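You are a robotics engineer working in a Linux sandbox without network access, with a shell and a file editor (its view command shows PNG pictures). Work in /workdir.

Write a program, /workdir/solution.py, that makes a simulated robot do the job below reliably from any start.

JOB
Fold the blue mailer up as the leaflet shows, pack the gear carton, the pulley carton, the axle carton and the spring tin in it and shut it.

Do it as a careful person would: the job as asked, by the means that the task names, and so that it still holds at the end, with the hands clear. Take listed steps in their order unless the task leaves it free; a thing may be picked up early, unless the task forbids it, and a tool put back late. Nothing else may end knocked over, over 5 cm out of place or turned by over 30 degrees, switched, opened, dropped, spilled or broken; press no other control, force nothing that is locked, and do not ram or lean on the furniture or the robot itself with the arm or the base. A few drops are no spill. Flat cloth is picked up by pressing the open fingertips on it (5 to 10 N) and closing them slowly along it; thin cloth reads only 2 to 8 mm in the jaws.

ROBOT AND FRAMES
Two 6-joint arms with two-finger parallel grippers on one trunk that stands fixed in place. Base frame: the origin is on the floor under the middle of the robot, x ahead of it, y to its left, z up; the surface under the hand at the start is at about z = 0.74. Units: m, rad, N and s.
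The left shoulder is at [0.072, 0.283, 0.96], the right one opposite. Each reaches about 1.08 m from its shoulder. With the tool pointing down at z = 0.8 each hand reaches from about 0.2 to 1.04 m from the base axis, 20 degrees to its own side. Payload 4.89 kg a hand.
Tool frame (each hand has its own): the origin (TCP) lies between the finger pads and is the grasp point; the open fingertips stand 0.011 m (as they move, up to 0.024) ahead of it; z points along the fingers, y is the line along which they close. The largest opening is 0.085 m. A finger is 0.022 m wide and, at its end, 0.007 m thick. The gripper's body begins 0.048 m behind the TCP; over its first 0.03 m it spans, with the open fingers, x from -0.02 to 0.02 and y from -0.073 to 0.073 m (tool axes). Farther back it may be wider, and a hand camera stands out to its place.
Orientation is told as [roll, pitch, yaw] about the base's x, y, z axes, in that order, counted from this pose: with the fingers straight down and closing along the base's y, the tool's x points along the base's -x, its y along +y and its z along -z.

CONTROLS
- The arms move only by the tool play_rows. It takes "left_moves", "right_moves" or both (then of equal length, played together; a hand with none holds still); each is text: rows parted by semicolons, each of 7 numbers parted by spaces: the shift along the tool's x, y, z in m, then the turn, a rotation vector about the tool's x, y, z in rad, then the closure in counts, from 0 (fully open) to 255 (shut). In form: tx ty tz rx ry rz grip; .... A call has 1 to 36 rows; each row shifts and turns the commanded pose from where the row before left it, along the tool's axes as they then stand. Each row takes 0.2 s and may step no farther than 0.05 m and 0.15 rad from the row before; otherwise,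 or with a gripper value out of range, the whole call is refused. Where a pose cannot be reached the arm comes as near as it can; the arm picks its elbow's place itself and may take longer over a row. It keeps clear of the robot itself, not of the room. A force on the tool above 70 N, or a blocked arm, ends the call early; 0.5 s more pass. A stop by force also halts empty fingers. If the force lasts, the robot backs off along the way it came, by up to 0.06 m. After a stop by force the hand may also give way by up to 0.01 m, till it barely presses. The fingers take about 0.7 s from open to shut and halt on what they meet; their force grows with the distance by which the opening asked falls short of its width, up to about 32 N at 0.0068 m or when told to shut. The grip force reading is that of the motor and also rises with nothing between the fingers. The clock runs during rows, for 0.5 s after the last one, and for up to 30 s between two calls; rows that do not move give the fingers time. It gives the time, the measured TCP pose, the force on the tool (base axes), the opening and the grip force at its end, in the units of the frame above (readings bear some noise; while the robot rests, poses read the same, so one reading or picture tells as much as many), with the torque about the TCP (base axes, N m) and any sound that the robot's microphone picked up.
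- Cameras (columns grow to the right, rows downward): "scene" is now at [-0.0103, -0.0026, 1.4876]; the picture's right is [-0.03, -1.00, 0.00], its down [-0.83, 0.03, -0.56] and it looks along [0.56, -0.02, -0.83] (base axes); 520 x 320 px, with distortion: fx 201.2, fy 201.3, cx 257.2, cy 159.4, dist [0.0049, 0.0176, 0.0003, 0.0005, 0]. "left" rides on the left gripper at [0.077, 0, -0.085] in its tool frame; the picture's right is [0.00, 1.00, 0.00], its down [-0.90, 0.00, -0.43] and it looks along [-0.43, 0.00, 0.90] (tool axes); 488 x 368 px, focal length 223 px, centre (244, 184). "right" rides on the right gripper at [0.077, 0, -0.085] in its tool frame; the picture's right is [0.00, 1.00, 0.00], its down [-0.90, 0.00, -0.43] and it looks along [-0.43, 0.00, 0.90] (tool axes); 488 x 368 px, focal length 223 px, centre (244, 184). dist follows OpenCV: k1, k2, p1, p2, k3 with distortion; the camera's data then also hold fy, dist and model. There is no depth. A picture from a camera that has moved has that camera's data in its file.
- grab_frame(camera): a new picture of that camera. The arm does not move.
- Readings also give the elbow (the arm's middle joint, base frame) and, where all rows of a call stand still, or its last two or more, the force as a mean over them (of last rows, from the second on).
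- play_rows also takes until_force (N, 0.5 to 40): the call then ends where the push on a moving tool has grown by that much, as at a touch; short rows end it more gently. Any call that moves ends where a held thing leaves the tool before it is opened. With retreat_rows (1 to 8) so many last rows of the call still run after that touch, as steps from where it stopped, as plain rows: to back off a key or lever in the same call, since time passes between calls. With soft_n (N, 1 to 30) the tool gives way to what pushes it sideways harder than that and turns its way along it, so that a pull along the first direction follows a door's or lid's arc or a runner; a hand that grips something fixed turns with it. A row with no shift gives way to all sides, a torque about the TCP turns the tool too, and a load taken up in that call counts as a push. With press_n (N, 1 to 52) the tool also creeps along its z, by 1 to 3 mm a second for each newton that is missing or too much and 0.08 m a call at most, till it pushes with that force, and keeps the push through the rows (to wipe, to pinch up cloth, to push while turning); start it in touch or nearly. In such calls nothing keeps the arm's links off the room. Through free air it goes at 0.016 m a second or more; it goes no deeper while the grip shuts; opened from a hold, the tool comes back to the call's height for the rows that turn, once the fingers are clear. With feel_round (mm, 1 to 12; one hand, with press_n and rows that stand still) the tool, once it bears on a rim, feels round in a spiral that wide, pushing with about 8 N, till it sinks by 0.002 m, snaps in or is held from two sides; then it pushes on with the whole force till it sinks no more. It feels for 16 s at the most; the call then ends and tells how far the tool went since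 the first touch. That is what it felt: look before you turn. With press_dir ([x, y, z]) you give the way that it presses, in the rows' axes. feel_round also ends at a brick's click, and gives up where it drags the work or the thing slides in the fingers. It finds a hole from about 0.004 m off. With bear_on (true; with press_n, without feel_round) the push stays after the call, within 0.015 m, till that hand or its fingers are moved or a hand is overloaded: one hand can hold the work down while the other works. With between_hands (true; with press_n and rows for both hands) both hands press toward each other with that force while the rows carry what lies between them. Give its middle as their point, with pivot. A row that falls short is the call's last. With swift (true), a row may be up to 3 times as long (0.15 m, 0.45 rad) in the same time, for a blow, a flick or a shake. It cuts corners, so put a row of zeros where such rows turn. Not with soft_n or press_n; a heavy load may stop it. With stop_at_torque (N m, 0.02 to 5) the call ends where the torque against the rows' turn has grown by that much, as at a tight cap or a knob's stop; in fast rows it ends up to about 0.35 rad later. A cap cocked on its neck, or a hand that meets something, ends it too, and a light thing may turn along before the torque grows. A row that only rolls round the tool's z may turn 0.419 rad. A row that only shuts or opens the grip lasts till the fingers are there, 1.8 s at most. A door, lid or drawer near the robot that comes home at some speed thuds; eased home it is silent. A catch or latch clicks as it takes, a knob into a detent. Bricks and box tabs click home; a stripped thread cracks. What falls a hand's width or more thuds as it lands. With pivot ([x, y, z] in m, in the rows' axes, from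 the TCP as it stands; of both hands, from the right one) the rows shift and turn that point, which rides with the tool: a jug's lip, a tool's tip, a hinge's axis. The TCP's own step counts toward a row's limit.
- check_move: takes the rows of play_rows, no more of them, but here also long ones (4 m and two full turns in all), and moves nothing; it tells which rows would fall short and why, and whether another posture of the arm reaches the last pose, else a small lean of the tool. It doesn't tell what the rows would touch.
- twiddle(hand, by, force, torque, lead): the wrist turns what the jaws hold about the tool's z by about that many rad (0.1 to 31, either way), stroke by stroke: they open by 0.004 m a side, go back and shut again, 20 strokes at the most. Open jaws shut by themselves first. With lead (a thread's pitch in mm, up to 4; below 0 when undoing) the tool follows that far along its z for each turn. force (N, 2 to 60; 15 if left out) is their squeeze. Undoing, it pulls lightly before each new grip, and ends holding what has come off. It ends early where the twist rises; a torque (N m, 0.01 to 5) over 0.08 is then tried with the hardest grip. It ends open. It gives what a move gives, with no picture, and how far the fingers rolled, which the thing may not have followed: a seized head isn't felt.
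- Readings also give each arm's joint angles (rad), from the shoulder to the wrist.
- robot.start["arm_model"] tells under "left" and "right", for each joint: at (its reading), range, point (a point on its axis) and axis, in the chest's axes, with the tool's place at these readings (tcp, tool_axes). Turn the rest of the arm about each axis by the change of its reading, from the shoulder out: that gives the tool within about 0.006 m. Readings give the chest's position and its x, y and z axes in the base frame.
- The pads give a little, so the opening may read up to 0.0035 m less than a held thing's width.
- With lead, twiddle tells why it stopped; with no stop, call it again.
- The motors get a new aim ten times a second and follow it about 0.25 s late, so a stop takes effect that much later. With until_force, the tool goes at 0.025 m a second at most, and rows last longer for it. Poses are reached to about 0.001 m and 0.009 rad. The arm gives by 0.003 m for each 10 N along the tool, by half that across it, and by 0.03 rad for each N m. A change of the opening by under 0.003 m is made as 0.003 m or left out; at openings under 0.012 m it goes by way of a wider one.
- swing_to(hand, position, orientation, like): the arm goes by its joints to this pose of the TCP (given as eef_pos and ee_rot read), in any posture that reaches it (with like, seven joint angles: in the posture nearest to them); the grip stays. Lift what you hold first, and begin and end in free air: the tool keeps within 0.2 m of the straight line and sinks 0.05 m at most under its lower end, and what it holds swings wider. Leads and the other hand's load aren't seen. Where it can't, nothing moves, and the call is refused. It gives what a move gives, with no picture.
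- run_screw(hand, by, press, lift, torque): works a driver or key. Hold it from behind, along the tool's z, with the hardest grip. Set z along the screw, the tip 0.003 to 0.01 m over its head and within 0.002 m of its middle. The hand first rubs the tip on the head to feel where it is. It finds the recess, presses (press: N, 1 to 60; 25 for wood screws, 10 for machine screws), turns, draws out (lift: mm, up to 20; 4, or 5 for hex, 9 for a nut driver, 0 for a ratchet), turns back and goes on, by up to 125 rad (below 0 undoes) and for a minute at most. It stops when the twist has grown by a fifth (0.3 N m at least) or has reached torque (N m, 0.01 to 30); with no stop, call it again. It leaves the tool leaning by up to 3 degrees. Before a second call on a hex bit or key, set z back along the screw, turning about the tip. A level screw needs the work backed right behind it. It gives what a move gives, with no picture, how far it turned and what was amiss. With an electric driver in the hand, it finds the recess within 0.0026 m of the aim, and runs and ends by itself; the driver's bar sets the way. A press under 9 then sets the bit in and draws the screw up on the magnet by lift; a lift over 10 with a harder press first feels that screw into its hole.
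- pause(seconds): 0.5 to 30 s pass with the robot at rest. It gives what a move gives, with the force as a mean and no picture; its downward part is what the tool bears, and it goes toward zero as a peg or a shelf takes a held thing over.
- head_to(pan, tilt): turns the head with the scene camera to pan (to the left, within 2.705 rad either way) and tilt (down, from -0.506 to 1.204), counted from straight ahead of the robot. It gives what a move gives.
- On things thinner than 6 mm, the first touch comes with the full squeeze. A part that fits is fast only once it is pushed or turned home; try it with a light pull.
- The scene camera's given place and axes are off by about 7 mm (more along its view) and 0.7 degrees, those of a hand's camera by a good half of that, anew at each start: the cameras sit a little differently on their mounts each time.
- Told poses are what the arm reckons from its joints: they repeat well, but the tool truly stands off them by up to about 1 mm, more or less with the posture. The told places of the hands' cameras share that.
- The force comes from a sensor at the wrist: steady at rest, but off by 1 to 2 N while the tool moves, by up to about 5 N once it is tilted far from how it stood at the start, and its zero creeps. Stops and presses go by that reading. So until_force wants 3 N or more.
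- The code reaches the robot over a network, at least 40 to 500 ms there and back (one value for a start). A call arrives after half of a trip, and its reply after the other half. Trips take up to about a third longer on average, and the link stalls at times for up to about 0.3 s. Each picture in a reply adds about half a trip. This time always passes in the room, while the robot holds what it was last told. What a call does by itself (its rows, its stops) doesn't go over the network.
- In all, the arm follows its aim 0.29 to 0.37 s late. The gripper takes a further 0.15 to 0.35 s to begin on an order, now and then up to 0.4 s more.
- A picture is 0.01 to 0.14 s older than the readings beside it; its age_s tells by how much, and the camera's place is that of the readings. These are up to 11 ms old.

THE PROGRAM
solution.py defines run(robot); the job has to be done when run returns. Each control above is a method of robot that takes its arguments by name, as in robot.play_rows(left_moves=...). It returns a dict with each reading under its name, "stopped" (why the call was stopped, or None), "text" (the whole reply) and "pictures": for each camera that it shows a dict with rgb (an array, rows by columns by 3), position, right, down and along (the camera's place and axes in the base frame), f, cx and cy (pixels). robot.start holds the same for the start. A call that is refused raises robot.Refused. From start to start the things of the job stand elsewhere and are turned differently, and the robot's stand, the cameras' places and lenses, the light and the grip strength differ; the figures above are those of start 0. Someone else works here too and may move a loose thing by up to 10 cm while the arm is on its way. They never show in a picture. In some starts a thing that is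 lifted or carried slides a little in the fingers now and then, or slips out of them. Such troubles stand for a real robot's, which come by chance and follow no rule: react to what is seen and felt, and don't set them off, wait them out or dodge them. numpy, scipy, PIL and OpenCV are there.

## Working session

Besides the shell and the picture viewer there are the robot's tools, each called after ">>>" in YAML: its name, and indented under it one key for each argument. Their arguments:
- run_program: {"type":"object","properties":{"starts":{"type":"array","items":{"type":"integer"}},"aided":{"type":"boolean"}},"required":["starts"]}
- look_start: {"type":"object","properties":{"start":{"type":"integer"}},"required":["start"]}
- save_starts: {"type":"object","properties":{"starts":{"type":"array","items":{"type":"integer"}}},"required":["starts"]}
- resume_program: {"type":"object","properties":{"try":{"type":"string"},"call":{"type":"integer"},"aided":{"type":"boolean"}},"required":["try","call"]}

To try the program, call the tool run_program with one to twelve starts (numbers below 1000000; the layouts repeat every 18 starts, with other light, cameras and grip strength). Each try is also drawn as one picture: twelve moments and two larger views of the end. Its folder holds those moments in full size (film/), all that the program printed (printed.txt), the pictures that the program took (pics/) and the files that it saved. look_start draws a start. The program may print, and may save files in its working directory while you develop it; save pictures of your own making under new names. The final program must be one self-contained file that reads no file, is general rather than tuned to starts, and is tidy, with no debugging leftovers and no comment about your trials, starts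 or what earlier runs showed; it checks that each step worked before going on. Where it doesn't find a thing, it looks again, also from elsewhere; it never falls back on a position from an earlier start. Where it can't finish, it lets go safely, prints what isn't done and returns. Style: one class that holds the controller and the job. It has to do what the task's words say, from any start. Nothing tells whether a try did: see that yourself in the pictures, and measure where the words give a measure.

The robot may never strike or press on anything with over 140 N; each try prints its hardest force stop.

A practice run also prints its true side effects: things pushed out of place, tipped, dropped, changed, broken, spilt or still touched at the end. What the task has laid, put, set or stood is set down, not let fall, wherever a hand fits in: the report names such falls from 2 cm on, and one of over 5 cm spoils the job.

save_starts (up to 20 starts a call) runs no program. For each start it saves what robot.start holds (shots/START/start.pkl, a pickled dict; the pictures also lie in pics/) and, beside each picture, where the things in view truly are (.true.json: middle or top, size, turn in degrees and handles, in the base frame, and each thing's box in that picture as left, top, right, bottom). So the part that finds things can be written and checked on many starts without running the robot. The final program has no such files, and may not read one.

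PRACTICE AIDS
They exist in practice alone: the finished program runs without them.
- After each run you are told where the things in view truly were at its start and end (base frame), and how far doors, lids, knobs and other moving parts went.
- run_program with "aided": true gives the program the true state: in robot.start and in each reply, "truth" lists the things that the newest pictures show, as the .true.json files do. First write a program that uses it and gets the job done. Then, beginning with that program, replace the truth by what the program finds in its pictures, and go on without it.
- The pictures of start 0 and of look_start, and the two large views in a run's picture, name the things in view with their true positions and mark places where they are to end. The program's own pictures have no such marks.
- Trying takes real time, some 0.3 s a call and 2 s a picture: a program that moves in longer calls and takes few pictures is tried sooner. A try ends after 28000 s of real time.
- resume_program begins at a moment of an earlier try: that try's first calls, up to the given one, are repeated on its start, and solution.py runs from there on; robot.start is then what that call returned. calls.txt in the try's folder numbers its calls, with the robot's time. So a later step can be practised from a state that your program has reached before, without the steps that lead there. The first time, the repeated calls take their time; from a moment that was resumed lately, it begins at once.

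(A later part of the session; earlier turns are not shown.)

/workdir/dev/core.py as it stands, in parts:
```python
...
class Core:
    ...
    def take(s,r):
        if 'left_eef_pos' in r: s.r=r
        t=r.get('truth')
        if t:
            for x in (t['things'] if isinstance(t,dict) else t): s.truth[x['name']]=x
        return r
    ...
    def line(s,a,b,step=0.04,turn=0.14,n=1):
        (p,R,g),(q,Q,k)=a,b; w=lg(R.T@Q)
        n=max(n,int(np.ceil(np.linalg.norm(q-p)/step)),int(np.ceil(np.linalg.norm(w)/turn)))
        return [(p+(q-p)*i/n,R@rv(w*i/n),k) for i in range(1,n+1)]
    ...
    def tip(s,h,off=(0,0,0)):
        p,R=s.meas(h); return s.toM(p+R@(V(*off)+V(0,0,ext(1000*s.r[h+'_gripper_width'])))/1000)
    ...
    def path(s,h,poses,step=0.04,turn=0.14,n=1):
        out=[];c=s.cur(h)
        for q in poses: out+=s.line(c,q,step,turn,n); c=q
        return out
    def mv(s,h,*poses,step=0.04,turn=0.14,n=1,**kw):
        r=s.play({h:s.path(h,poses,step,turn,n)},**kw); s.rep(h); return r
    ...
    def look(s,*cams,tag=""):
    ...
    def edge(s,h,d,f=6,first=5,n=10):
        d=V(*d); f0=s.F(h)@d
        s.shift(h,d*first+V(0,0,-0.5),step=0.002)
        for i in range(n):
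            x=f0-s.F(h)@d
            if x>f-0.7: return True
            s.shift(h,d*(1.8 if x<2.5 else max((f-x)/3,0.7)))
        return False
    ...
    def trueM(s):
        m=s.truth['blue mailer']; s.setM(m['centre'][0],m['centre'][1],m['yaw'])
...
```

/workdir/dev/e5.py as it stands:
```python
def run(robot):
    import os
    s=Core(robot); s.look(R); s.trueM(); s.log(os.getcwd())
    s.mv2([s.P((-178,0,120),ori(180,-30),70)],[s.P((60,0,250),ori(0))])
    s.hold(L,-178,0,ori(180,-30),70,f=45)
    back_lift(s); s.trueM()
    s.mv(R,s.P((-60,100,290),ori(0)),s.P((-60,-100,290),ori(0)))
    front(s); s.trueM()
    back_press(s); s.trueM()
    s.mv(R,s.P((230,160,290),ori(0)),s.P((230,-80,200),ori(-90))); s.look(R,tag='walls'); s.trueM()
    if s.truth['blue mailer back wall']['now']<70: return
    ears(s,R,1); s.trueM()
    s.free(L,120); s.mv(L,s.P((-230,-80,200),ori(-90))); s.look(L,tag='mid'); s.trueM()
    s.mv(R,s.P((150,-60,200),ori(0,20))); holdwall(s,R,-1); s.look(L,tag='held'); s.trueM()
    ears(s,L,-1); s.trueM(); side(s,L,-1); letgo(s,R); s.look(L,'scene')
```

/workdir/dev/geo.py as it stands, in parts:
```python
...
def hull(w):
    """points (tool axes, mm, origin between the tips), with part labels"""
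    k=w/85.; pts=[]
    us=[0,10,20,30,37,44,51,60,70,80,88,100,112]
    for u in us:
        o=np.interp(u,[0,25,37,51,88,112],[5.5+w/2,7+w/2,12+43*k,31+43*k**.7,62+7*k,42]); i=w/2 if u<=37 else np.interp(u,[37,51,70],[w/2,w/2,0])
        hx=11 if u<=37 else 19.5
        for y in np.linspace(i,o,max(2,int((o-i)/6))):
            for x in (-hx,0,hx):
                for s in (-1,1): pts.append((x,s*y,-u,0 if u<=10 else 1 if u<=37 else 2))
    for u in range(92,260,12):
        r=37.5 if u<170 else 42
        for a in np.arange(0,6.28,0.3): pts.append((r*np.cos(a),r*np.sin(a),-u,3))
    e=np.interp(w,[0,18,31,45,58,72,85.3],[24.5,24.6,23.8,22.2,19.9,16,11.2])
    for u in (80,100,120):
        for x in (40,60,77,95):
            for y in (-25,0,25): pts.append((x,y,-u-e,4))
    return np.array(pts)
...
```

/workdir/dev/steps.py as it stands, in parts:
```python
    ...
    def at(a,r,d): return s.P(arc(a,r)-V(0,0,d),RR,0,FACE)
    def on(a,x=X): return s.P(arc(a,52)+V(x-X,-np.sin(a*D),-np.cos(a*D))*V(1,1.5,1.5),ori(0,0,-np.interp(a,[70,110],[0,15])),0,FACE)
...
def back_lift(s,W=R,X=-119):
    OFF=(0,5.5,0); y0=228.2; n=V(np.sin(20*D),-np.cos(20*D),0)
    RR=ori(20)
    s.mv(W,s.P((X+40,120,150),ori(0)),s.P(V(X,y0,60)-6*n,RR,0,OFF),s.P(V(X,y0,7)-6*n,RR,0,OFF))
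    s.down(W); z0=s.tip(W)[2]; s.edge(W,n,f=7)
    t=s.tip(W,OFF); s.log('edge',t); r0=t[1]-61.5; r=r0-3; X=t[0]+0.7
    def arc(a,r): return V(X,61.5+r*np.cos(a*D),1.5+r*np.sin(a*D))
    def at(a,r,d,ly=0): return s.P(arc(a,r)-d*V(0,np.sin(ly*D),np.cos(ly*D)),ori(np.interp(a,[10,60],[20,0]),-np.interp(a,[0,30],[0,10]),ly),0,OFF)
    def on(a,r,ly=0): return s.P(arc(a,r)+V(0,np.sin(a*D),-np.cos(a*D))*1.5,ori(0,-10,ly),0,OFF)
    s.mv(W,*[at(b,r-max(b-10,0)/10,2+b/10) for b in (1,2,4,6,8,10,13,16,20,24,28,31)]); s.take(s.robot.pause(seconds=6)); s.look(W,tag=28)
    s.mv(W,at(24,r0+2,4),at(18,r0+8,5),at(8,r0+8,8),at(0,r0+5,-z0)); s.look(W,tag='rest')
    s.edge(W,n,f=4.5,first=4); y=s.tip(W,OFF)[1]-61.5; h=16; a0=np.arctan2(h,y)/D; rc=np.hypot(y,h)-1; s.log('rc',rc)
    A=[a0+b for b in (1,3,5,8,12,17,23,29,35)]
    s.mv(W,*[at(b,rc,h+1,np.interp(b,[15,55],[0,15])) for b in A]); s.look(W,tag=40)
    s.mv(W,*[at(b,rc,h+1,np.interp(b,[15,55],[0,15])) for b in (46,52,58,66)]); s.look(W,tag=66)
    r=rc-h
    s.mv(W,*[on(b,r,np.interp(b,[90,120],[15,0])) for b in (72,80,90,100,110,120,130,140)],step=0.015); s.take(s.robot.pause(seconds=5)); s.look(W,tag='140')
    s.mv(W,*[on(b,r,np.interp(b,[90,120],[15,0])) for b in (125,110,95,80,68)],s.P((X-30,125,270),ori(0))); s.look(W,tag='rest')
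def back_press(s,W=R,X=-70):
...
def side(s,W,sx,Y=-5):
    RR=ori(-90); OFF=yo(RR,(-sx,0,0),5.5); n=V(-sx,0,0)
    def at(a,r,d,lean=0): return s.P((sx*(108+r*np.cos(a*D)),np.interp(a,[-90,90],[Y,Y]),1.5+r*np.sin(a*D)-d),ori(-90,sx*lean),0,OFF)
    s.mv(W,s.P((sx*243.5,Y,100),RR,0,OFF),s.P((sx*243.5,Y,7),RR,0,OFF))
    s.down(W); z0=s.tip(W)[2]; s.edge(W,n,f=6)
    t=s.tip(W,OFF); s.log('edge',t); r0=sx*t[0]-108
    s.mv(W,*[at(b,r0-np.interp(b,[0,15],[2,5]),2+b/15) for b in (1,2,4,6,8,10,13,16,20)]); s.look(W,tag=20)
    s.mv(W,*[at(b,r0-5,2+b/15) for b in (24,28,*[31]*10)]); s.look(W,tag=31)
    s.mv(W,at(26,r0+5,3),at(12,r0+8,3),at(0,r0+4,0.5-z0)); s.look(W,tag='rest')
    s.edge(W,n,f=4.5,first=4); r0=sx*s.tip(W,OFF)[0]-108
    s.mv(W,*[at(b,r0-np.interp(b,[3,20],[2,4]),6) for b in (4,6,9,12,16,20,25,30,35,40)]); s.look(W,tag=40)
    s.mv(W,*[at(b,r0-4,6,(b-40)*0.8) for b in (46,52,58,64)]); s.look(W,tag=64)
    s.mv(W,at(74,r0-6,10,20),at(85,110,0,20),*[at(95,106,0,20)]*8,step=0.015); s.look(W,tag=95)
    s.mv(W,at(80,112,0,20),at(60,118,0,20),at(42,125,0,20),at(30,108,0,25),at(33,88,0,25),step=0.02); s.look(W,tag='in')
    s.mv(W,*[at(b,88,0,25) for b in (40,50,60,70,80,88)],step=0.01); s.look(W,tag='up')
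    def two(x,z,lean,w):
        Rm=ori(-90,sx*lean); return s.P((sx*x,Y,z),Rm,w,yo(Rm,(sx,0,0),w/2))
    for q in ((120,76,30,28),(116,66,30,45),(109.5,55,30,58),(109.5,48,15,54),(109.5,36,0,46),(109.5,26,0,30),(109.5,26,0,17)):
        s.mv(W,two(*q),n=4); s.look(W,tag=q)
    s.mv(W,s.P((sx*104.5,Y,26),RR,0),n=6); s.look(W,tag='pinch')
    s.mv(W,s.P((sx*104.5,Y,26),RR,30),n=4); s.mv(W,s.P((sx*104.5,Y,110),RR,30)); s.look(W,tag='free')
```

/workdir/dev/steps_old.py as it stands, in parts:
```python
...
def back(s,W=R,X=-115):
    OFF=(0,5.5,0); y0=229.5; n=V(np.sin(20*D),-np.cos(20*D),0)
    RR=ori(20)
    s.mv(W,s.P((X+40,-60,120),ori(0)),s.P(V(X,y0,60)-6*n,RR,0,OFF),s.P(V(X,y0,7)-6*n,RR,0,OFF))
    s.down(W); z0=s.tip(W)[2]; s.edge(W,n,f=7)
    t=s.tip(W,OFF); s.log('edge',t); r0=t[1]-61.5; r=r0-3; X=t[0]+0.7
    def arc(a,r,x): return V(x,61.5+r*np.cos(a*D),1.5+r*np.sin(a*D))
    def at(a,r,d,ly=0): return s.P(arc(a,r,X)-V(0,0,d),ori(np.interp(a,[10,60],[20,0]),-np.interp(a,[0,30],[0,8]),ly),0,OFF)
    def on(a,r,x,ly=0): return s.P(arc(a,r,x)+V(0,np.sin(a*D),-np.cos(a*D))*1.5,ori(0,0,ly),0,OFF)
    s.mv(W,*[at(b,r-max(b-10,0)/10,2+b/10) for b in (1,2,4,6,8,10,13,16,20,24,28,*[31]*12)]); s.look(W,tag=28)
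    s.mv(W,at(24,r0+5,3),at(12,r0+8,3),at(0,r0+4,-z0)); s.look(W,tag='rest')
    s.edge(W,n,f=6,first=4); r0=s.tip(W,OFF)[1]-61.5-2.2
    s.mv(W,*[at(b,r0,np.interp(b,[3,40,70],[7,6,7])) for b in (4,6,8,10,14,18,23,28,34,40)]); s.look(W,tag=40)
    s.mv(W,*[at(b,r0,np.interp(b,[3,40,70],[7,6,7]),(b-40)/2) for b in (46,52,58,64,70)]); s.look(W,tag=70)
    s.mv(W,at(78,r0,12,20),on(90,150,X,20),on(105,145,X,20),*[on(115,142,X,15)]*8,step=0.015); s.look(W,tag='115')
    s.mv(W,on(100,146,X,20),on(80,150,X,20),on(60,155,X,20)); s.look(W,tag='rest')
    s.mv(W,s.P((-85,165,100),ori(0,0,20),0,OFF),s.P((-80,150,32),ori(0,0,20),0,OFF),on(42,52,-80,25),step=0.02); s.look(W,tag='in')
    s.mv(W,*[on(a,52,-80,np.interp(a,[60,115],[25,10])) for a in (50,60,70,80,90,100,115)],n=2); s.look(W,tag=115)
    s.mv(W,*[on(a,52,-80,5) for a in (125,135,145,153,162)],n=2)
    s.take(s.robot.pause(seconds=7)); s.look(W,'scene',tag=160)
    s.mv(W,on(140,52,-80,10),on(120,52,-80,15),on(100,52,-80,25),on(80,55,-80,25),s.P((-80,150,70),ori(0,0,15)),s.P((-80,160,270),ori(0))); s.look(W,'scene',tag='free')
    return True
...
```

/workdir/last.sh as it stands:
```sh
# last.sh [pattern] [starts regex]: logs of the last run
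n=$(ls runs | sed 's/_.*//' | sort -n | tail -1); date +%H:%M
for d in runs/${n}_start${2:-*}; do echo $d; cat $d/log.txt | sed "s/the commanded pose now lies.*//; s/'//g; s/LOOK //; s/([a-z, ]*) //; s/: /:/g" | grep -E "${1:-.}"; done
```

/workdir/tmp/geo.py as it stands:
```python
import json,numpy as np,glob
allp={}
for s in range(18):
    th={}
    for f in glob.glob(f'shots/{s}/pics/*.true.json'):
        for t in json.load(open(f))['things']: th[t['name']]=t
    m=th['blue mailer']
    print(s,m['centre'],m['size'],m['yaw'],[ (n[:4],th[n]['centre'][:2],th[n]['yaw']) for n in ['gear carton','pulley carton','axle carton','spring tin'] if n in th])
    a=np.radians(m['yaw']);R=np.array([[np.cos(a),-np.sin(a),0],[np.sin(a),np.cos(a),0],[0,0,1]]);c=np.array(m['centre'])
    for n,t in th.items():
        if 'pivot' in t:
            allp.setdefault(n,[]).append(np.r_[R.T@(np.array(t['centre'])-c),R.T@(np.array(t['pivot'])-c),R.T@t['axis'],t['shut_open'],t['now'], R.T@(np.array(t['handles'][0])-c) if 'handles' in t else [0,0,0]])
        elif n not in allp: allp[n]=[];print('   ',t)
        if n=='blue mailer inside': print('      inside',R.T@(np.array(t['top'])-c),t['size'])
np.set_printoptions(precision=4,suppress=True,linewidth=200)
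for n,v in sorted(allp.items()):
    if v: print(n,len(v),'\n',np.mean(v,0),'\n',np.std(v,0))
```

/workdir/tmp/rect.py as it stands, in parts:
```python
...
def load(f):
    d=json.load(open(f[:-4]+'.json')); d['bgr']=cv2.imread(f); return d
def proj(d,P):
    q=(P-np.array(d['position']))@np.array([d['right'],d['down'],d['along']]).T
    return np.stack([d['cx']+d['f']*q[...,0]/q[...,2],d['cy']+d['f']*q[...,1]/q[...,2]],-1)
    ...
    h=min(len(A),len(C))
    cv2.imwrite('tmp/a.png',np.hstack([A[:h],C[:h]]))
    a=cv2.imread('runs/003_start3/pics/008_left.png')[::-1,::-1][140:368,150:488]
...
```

```bash
cd /workdir; sh last.sh | cut -c1-150 | head -42
```

```text
17:29
runs/024_start10
#1  {} @585 -127 1 y-53 t0
/workdir/runs/024_start10
#2 l -178.1 -0.5 120.7 e -0.1 -0.6 0.6 F -0.3 -0.0 1.2 w71 o -1 1 -0
#2 r 59.7 -0.3 250.4 e -0.2 -0.2 0.4 F -0.6 0.6 -0.3 w0 o -0 -0 1
#3 l -177.7 -0.0 20.4 e 0.3 0.0 0.2 F 0.1 0.0 1.2 w71 o -0 -0 -0
#4* l -177.7 -0.0 8.2 e 0.3 0.0 0.0 F 0.6 -0.1 1.7 w71 o -0 0 -0
#5 l -177.6 0.3 7.4 e 1.0 0.2 -2.2 F -2.2 -0.7 41.7 w75 o -0 -0 -0
#6 r -123.0 239.4 8.0 e 0.0 0.4 1.0 F -0.7 -0.2 0.1 w0 o -2 -2 45
#7* r -122.7 238.8 -0.2 e 0.3 -0.3 0.0 F -1.2 -1.0 1.4 w0 o -3 -1 44
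#8 r -121.7 235.5 -0.3 e -0.4 0.9 0.4 F -1.2 4.3 0.8 w0 o -3 -1 45
#9 r -121.6 235.4 -0.3 e -0.5 1.6 0.4 F -0.9 4.1 1.0 w0 o -2 -1 44
#10 r -121.4 235.0 -0.3 e -0.6 1.9 0.4 F -1.8 7.0 1.2 w0 o -3 -1 45
edge [-119.5661  229.8713   -0.359 ]
#11 r -119.8 209.1 80.9 e 0.3 2.1 0.7 F -1.2 6.4 1.2 w0 o -2 -1 44
#12 28 {l:26.5, bw:12.7} @0 -1 2 y-53 t0
#13 r -121.0 240.7 1.2 e -0.3 0.8 -0.1 F -1.0 1.5 0.6 w0 o -1 -2 44
#14 rest {l:6.2} @0 -1 3 y-53 t0
#15 r -119.9 240.2 2.9 e -0.5 3.7 2.1 F -2.8 12.0 1.6 w0 o -2 -2 44
rc 173.2570117234835
#16 r -119.3 196.4 94.8 e 0.4 0.2 -0.9 F -0.8 -0.1 -1.2 w0 o -1 -2 45
#17 40 {l:9.0} @1 -2 3 y-53 t0
#18 r -118.3 134.1 141.4 e 0.7 1.1 -0.5 F -0.9 -0.4 -0.5 w0 o -1 -2 44
#19 66 {l:9.0} @1 -2 3 y-53 t0
#20 r -119.4 -51.8 103.5 e -0.4 0.7 -0.3 F 0.1 0.3 -0.4 w0 o -2 -2 44
#21 140 {l:9.0} @1 -2 2 y-53 t0
#22 r -148.3 125.2 269.2 e 0.7 0.2 -0.8 F -0.6 -0.1 -0.4 w0 o -2 -1 44
#23 rest {l:9.0} @1 -2 2 y-53 t0
#24 r -59.9 -100.0 289.3 e 0.2 -0.1 -0.7 F -0.5 0.0 -0.4 w0 o -1 -1 44
#25 r -85.8 -135.2 5.9 e -0.7 0.4 -1.1 F -0.7 0.3 0.2 w0 o -1 -3 45
#26* r -85.3 -134.7 -0.5 e -0.2 0.8 0.0 F -0.5 0.5 0.7 w0 o -1 -2 45
#27 r -85.9 -129.8 -0.5 e -0.8 0.7 0.5 F 0.4 -0.0 1.6 w0 o -1 -2 45
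#28 r -85.9 -129.5 -0.5 e -0.8 -0.7 0.5 F -0.1 -3.8 3.1 w0 o -0 -2 44
#29 r -85.6 -128.8 -0.4 e -0.5 -3.1 0.6 F 1.6 -10.1 5.0 w0 o -1 -2 44
#30 r -85.5 -128.7 -0.4 e -0.4 -4.0 0.6 F 2.1 -11.2 5.6 w0 o -1 -2 44
#31 r -85.7 -128.2 -0.5 e -0.6 -4.3 0.5 F 0.3 -13.2 6.1 w0 o -0 -1 44
edge [ -85.6404 -122.7382   -0.5847]
#32 r -84.4 -115.6 32.6 e 0.7 -4.2 -0.6 F 2.9 -12.2 2.5 w0 o -0 1 44
#33 39 {fw:32.4} @0 5 3 y-52 t1
#34 r -86.0 -135.2 0.1 e -0.9 0.3 -0.9 F 0.0 -0.1 -0.6 w0 o -0 0 44
#35 rest {fw:12.6, l:9.0} @0 5 2 y-52 t0
```

```bash
cd /workdir; sh last.sh | cut -c1-150 | sed -n 43,56p; python3 - <<'E'
import cv2,numpy as np
a=cv2.imread('/workdir/runs/024_start10/film/01_'+[f for f in __import__('os').listdir('/workdir/runs/024_start10/film') if f.startswith('01_')][0][3:]); print(a.shape)
E
ls runs/024_start10/film
```

```text
#36 r -86.1 -107.7 39.0 e -1.0 -1.4 -0.2 F -1.4 -6.1 0.2 w0 o -0 1 44
#37 50 {fw:54.6} @-1 6 2 y-52 t0
#38 r -85.7 -69.2 52.4 e -0.7 -0.6 -0.4 F -0.9 -4.2 -0.3 w0 o -0 1 44
#39 r -71.1 -21.7 28.6 e -1.0 -3.9 11.1 F -4.0 -19.3 30.1 w0 o 1 1 43
#40 160 {lfe:-47.8, fw:153.5, rfe:-47.8} @-1 6 1 y-52 t0
#41 r -84.7 -105.2 110.4 e 0.3 0.1 0.4 F -0.4 0.5 -0.2 w0 o -1 0 44
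#42 free {lfe:-21.5, fw:89.9, rfe:-21.5, l:9.0} @-1 6 2 y-52 t0
#43 r -69.6 93.1 41.8 e 0.6 0.0 -0.4 F -3.8 -0.3 -0.2 w0 o -0 -0 44
#44 in {lfe:-21.5, l:9.0, fw:89.9} @0 0 2 y-52 t0
#45 r -70.2 46.3 47.4 e -0.1 0.0 -0.5 F -1.5 0.3 0.0 w0 o -0 -0 44
#46 115 {lfe:-21.5, fw:89.9, l:9.0} @0 0 2 y-52 t0
#47 r -70.8 18.8 18.2 e -0.7 0.8 -0.3 F -0.8 -0.2 -0.2 w0 o -0 0 44
#49 160 {lfe:-21.5, fw:89.9, l:9.0} @0 0 2 y-52 t0
#50 r -69.4 149.8 289.2 e 0.7 -0.2 -0.8 F 0.1 -0.4 -0.1 w0 o -1 1 44
(400, 640, 3)
00_0s.png
01_13s.png
02_19s.png
03_36s.png
04_48s.png
05_61s.png
06_70s.png
07_81s.png
08_96s.png
09_111s.png
10_112s.png
11_122s.png
```

```bash
cd /workdir
python3 - <<'E'
s=open('dev/steps.py').read()
s=s.replace("for b in (1,2,4,6,8,10,13,16,20,24,28,31)]); s.take(s.robot.pause(seconds=6)); s.look(W,tag=28)","for b in (1,2,4,6,8,10,13,16,20,24,28,*[31]*12)]); s.look(W,tag=28)")
s=s.replace("h=16; a0=np.arctan2(h,y)/D; rc=np.hypot(y,h)-1;","h=6; a0=np.arctan2(h,y)/D; rc=np.hypot(y,h)-2.2;")
s=s.replace("s.mv(W,*[on(b,r,np.interp(b,[90,120],[15,0])) for b in (72,80,90,100,110,120,130,140)],step=0.015)","s.mv(W,*[on(b,r-(b-66)/20,np.interp(b,[90,120],[15,0])) for b in (72,80,90,100,110,120,130,140)],step=0.015)")
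s=s.replace("s.mv(W,*[on(b,r,np.interp(b,[90,120],[15,0])) for b in (125,110,95,80,68)]","s.mv(W,*[on(b,r-3,np.interp(b,[90,120],[15,0])) for b in (125,110,95,80,68)]")
open('dev/steps.py','w').write(s)
s=open('dev/geo.py').read()
s=s.replace("o=np.interp(u,[0,25,37,51,88,112],[5.5+w/2,7+w/2,","o=np.interp(u,[0,10,11,37,51,88,112],[5.5+w/2,5.5+w/2,11.5+w/2,").replace("us=[0,10,20","us=[0,10,11,20")
open('dev/geo.py','w').write(s)
s=open('dev/e5.py').read()
s=s.replace("back_lift(s); s.trueM()\n","back_lift(s); s.trueM()\n    if s.truth['blue mailer back wall']['now']<50: return\n")
open('dev/e5.py','w').write(s)
E
cat dev/core.py dev/steps.py dev/e5.py > solution.py
```

```text
(no output)
```

>>> run_program:
  starts: [10]
  aided: true

```text
start 10: the program ran to its end; ended at 48 s after 24 calls; force stops 0; side effects: mailer left inner is still touched; picture: runs/025_start10/film.png
truly, at the start (base frame, m): blue mailer middle [0.585, -0.127, 0.741], turned -53.0 degrees; gear carton middle [0.314, -0.01, 0.749], turned 73.0 degrees; blue mailer inside top [0.589, -0.124, 0.743], turned -53.0 degrees; pulley carton middle [0.357, 0.105, 0.749], turned -82.0 degrees; axle carton middle [0.559, 0.129, 0.748], turned -146.0 degrees; spring tin middle [0.44, 0.225, 0.749], turned -146.0 degrees; blue mailer front wall middle [0.512, -0.183, 0.741], turned to 0.0 degrees (shut 90.0, open 0.0); blue mailer right front ear middle [0.593, -0.288, 0.741], turned to -0.0 degrees (shut 90.0, open 0.0); blue mailer left front ear middle [0.432, -0.077, 0.741], turned to -0.0 degrees (shut 90.0, open 0.0); blue mailer right outer wall middle [0.671, -0.238, 0.741], turned to 0.0 degrees (shut 90.0, open 0.0); blue mailer left outer wall middle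 [0.5, -0.016, 0.741], turned to 0.0 degrees (shut 90.0, open 0.0); blue mailer back wall middle [0.659, -0.07, 0.741], turned to -0.0 degrees (shut 90.0, open 0.0); blue mailer left lid wing middle [0.66, 0.081, 0.741], turned to 0.0 degrees (shut 90.0, open 0.0); blue mailer right wall top middle [0.692, -0.266, 0.741], turned to 0.0 degrees (shut 90.0, open 0.0); blue mailer left wall top middle [0.479, 0.012, 0.741], turned to 0.0 degrees (shut 90.0, open 0.0); blue mailer left back ear middle [0.578, 0.034, 0.741], turned to 0.0 degrees (shut 90.0, open 0.0)
truly, at the end (base frame, m): blue mailer middle [0.584, -0.128, 0.742], turned -53.0 degrees; gear carton middle [0.314, -0.01, 0.749], turned 73.0 degrees; blue mailer inside top [0.588, -0.126, 0.744], turned -53.0 degrees; pulley carton middle [0.357, 0.105, 0.749], turned -82.0 degrees; axle carton middle [0.559, 0.129, 0.748], turned -146.0 degrees; spring tin middle [0.44, 0.225, 0.749], turned -146.0 degrees; blue mailer left wall top middle [0.479, 0.011, 0.741], turned to -1.0 degrees (shut 90.0, open 0.0); blue mailer left inner wall middle [0.459, 0.039, 0.741], turned to 1.7 degrees (shut 90.0, open 0.0); blue mailer left outer wall middle [0.5, -0.016, 0.742], turned to -0.5 degrees (shut 90.0, open 0.0); blue mailer left back ear middle [0.578, 0.033, 0.742], turned to -0.0 degrees (shut 90.0, open 0.0); blue mailer left front ear middle [0.431, -0.078, 0.742], turned to 0.2 degrees (shut 90.0, open 0.0); blue mailer left lid wing middle [0.66, 0.079, 0.75], turned to 1.3 degrees (shut 90.0, open 0.0); blue mailer back wall middle [0.659, -0.072, 0.742], turned to -0.5 degrees (shut 90.0, open 0.0); blue mailer front wall middle [0.51, -0.184, 0.742], turned to 0.0 degrees (shut 90.0, open 0.0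); blue mailer lid middle [0.731, -0.018, 0.749], turned to 8.0 degrees (shut 90.0, open 0.0); blue mailer right outer wall middle [0.669, -0.24, 0.742], turned to -0.0 degrees (shut 90.0, open 0.0)
truly, parts that move: blue mailer front wall turns from 90 (shut) to 0 (open) degrees: 0 at the start, 0 to 0 on the way, 0 at the end; blue mailer right front ear turns from 90 (shut) to 0 (open) degrees: -0 at the start, -0 to -0 on the way, 0 at the end; blue mailer left front ear turns from 90 (shut) to 0 (open) degrees: -0 at the start, -0 to 0.3 on the way, 0.2 at the end; blue mailer right outer wall turns from 90 (shut) to 0 (open) degrees: 0 at the start, 0 to 0 on the way, -0 at the end; blue mailer left outer wall turns from 90 (shut) to 0 (open) degrees: 0 at the start, -1.5 to 0 on the way, -0.5 at the end; blue mailer back wall turns from 90 (shut) to 0 (open) degrees: -0 at the start, -1.6 to 12.2 on the way, -0.5 at the end; blue mailer left lid wing turns from 90 (shut) to 0 (open) degrees: 0 at the start, -0.6 to 2.9 on the way, 1.3 at the end; blue mailer right wall top turns from 90 (shut) to 0 (open) degrees: 0 at the start, 0 to 0 on the way, 0 at the end
```

```bash
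cd /workdir; sh last.sh | cut -c1-150 | grep -v '^#2[4-9] r\|^#3[0-3] r' | tail -n +14
```

```text
#10 r -123.7 234.0 -0.3 e -2.8 0.8 0.3 F -1.8 7.1 0.6 w0 o -2 -3 46
edge [-121.8277  228.8755   -0.3536]
#11 r -123.2 206.6 81.2 e -1.0 0.4 1.4 F -0.8 6.6 1.4 w0 o -2 -2 45
#12 28 {llw:2.9, l:27.7, bw:12.1} @1 -1 2 y-53 t0
#13 r -125.7 238.7 1.8 e -2.7 -0.3 0.4 F -0.7 2.9 0.4 w0 o -3 -2 45
#14 rest {l:5.4} @1 -1 3 y-53 t0
#15 r -124.7 238.2 2.4 e -3.1 2.7 1.5 F -1.8 12.6 0.8 w0 o -2 -3 46
rc 169.44830952736865
#16 r -123.2 200.5 94.7 e -1.2 -0.6 -0.9 F -0.9 0.6 -0.6 w0 o -2 -3 45
#17 40 {l:8.0} @0 -1 2 y-53 t0
#18 r -122.5 133.3 147.1 e -1.3 -0.7 -1.0 F -0.6 0.3 -1.0 w0 o -2 -2 45
#19 66 {l:8.0} @0 -1 2 y-53 t0
#20 r -121.4 -54.9 104.4 e -0.3 -0.5 -1.0 F -0.4 -0.1 -0.2 w0 o -2 -3 45
#21 140 {l:8.0} @0 -1 2 y-53 t0
#22 r -151.9 124.8 268.8 e -0.6 -0.2 -1.2 F -0.4 0.0 -0.7 w0 o -1 -1 45
#23 rest {l:8.0} @0 -1 2 y-53 t0
```

```bash
cd /workdir; python3 - <<'E'
import cv2,numpy as np,json,sys,glob
sys.path.insert(0,'tmp'); sys.path.insert(0,'dev')
from rect import *
out=[]
for f in ['start0/pics/000_left.png',sorted(glob.glob('runs/025_start10/pics/*right.png'))[-1]]:
    d=load(f); e=11.2 if 'start0' in f else 24.5
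    d.update(position=[0.077,0,-0.085],right=[0,1,0],down=[-0.902,0,-0.432],along=[-0.432,0,0.902])
    ys=np.arange(-80,80,0.2); us=np.arange(70,-10,-0.2); Y,U=np.meshgrid(ys,us)
    uv=proj(d,np.stack([Y*0+11,Y,e-U],-1)/1000).astype(np.float32)
    im=cv2.remap(d['bgr'],uv[...,0],uv[...,1],cv2.INTER_CUBIC); im=(255*(im/255.)**0.55).astype(np.uint8)
    for u in range(0,70,10): cv2.line(im,(0,int((70-u)/.2)),(30,int((70-u)/.2)),(0,255,255)); cv2.putText(im,str(u),(32,int((70-u)/.2)),0,.5,(0,255,255))
    for y in range(-70,80,10): cv2.line(im,(int((y+80)/.2),380),(int((y+80)/.2),400),(0,255,255))
    out.append(im)
cv2.imwrite('tmp/a.png',np.hstack(out))
E
```

```text
(no output)
```

View /workdir/tmp/a.png

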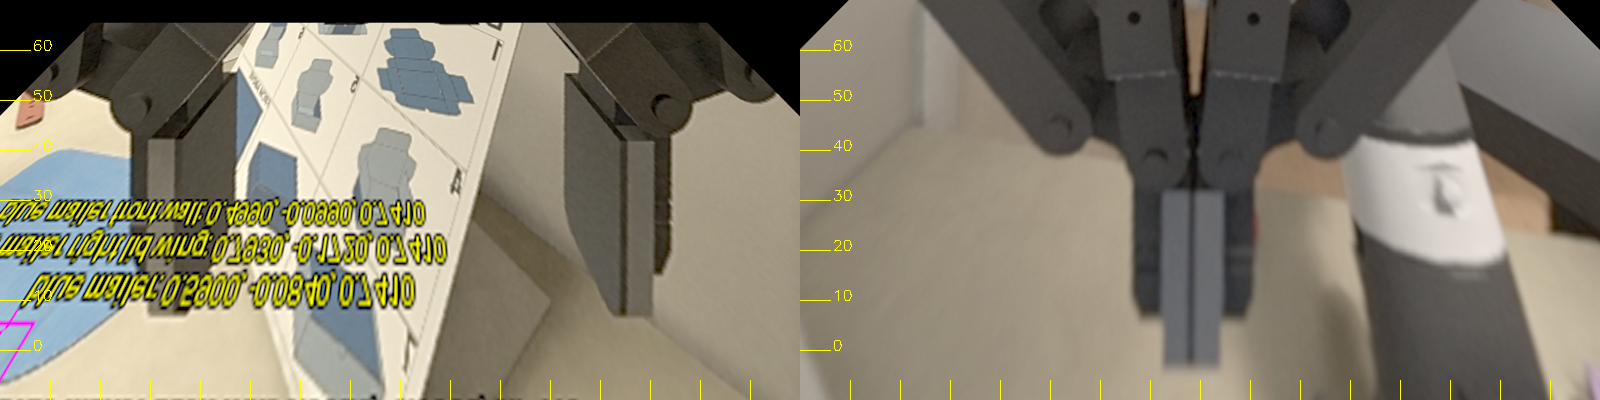

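```bash
cd /workdir; python3 - <<'E'
s=open('dev/steps.py').read()
s=s.replace("s.mv(W,at(24,r0+2,4),at(18,r0+8,5),at(8,r0+8,8),at(0,r0+5,-z0)); s.look(W,tag='rest')","s.mv(W,at(24,r0+2,4),at(18,r0+8,5),at(10,r0+6,8),at(7,r0+3,8),at(0,r0+2,1-z0),step=0.01); s.look(W,tag='rest')")
s=s.replace("s.edge(W,n,f=4.5,first=4); y=s.tip(W,OFF)[1]-61.5; h=6;","s.edge(W,n,f=4.5,first=2.5); y=s.tip(W,OFF)[1]-61.5; h=7;")
s=s.replace("s.mv(W,at(26,r0+5,3),at(12,r0+8,3),at(0,r0+4,0.5-z0)); s.look(W,tag='rest')\n    s.edge(W,n,f=4.5,first=4)","s.mv(W,at(26,r0+5,3),at(16,r0+8,4),at(10,r0+3,8),at(0,r0+2,1-z0),step=0.01); s.look(W,tag='rest')\n    s.edge(W,n,f=4.5,first=2.5)")
open('dev/steps.py','w').write(s)
E
cat dev/core.py dev/steps.py dev/e5.py > solution.py
```

```text
(no output)
```

>>> run_program:
  starts: [10]
  aided: true

```text
start 10: the program ran to its end; ended at 276 s after 146 calls; force stops 0; side effects: none; picture: runs/026_start10/film.png
truly, at the start (base frame, m): blue mailer middle [0.585, -0.127, 0.741], turned -53.0 degrees; gear carton middle [0.314, -0.01, 0.749], turned 73.0 degrees; blue mailer inside top [0.589, -0.124, 0.743], turned -53.0 degrees; pulley carton middle [0.357, 0.105, 0.749], turned -82.0 degrees; axle carton middle [0.559, 0.129, 0.748], turned -146.0 degrees; spring tin middle [0.44, 0.225, 0.749], turned -146.0 degrees; blue mailer front wall middle [0.512, -0.183, 0.741], turned to 0.0 degrees (shut 90.0, open 0.0); blue mailer right front ear middle [0.593, -0.288, 0.741], turned to -0.0 degrees (shut 90.0, open 0.0); blue mailer left front ear middle [0.432, -0.077, 0.741], turned to -0.0 degrees (shut 90.0, open 0.0); blue mailer right outer wall middle [0.671, -0.238, 0.741], turned to 0.0 degrees (shut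 90.0, open 0.0); blue mailer left outer wall middle [0.5, -0.016, 0.741], turned to 0.0 degrees (shut 90.0, open 0.0); blue mailer back wall middle [0.659, -0.07, 0.741], turned to -0.0 degrees (shut 90.0, open 0.0); blue mailer left lid wing middle [0.66, 0.081, 0.741], turned to 0.0 degrees (shut 90.0, open 0.0); blue mailer right wall top middle [0.692, -0.266, 0.741], turned to 0.0 degrees (shut 90.0, open 0.0); blue mailer left wall top middle [0.479, 0.012, 0.741], turned to 0.0 degrees (shut 90.0, open 0.0); blue mailer left back ear middle [0.578, 0.034, 0.741], turned to 0.0 degrees (shut 90.0, open 0.0)
truly, at the end (base frame, m): blue mailer middle [0.592, -0.124, 0.741], turned -52.0 degrees; gear carton middle [0.314, -0.01, 0.749], turned 73.0 degrees; blue mailer inside top [0.595, -0.122, 0.743], turned -52.0 degrees; pulley carton middle [0.357, 0.105, 0.749], turned -82.0 degrees; axle carton middle [0.622, 0.078, 0.748], turned -144.0 degrees; spring tin middle [0.44, 0.225, 0.749], turned -146.0 degrees; blue mailer left lid wing middle [0.566, 0.009, 0.865], turned to -1.4 degrees (shut 90.0, open 0.0); blue mailer left front ear middle [0.494, -0.058, 0.772], turned to 73.1 degrees (shut 90.0, open 0.0); blue mailer left back ear middle [0.556, -0.017, 0.775], turned to 86.8 degrees (shut 90.0, open 0.0); blue mailer lid middle [0.641, -0.086, 0.864], turned to 13.0 degrees (shut 90.0, open 0.0); blue mailer tuck flap middle [0.633, -0.092, 0.951], turned to -0.0 degrees (shut 90.0, open 0.0); blue mailer left outer wall middle [0.505, -0.014, 0.742], turned to 0.2 degrees (shut 90.0, open 0.0); blue mailer front wall middle [0.544, -0.162, 0.773], turned to 90.0 degrees (shut 90.0, open 0.0); blue mailer left wall top middle [0.483, 0.013,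 0.742], turned to 3.6 degrees (shut 90.0, open 0.0); blue mailer right lid wing middle [0.716, -0.18, 0.865], turned to -1.0 degrees (shut 90.0, open 0.0); blue mailer right front ear middle [0.635, -0.234, 0.772], turned to 74.3 degrees (shut 90.0, open 0.0)
truly, parts that move: blue mailer front wall turns from 90 (shut) to 0 (open) degrees: 0 at the start, 0 to 154.3 on the way, 90 at the end; blue mailer right front ear turns from 90 (shut) to 0 (open) degrees: -0 at the start, -51 to 156 on the way, 74.3 at the end; blue mailer left front ear turns from 90 (shut) to 0 (open) degrees: -0 at the start, -51 to 154.2 on the way, 73.1 at the end; blue mailer right outer wall turns from 90 (shut) to 0 (open) degrees: 0 at the start, 0 to 0.1 on the way, 0.1 at the end; blue mailer left outer wall turns from 90 (shut) to 0 (open) degrees: 0 at the start, -2.5 to 5.9 on the way, 0.2 at the end; blue mailer back wall turns from 90 (shut) to 0 (open) degrees: -0 at the start, -1.6 to 150.5 on the way, 83.4 at the end; blue mailer left lid wing turns from 90 (shut) to 0 (open) degrees: 0 at the start, -1.5 to 6 on the way, -1.4 at the end; blue mailer right wall top turns from 90 (shut) to 0 (open) degrees: 0 at the start, 0 to 1.3 on the way, 1.1 at the end
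```

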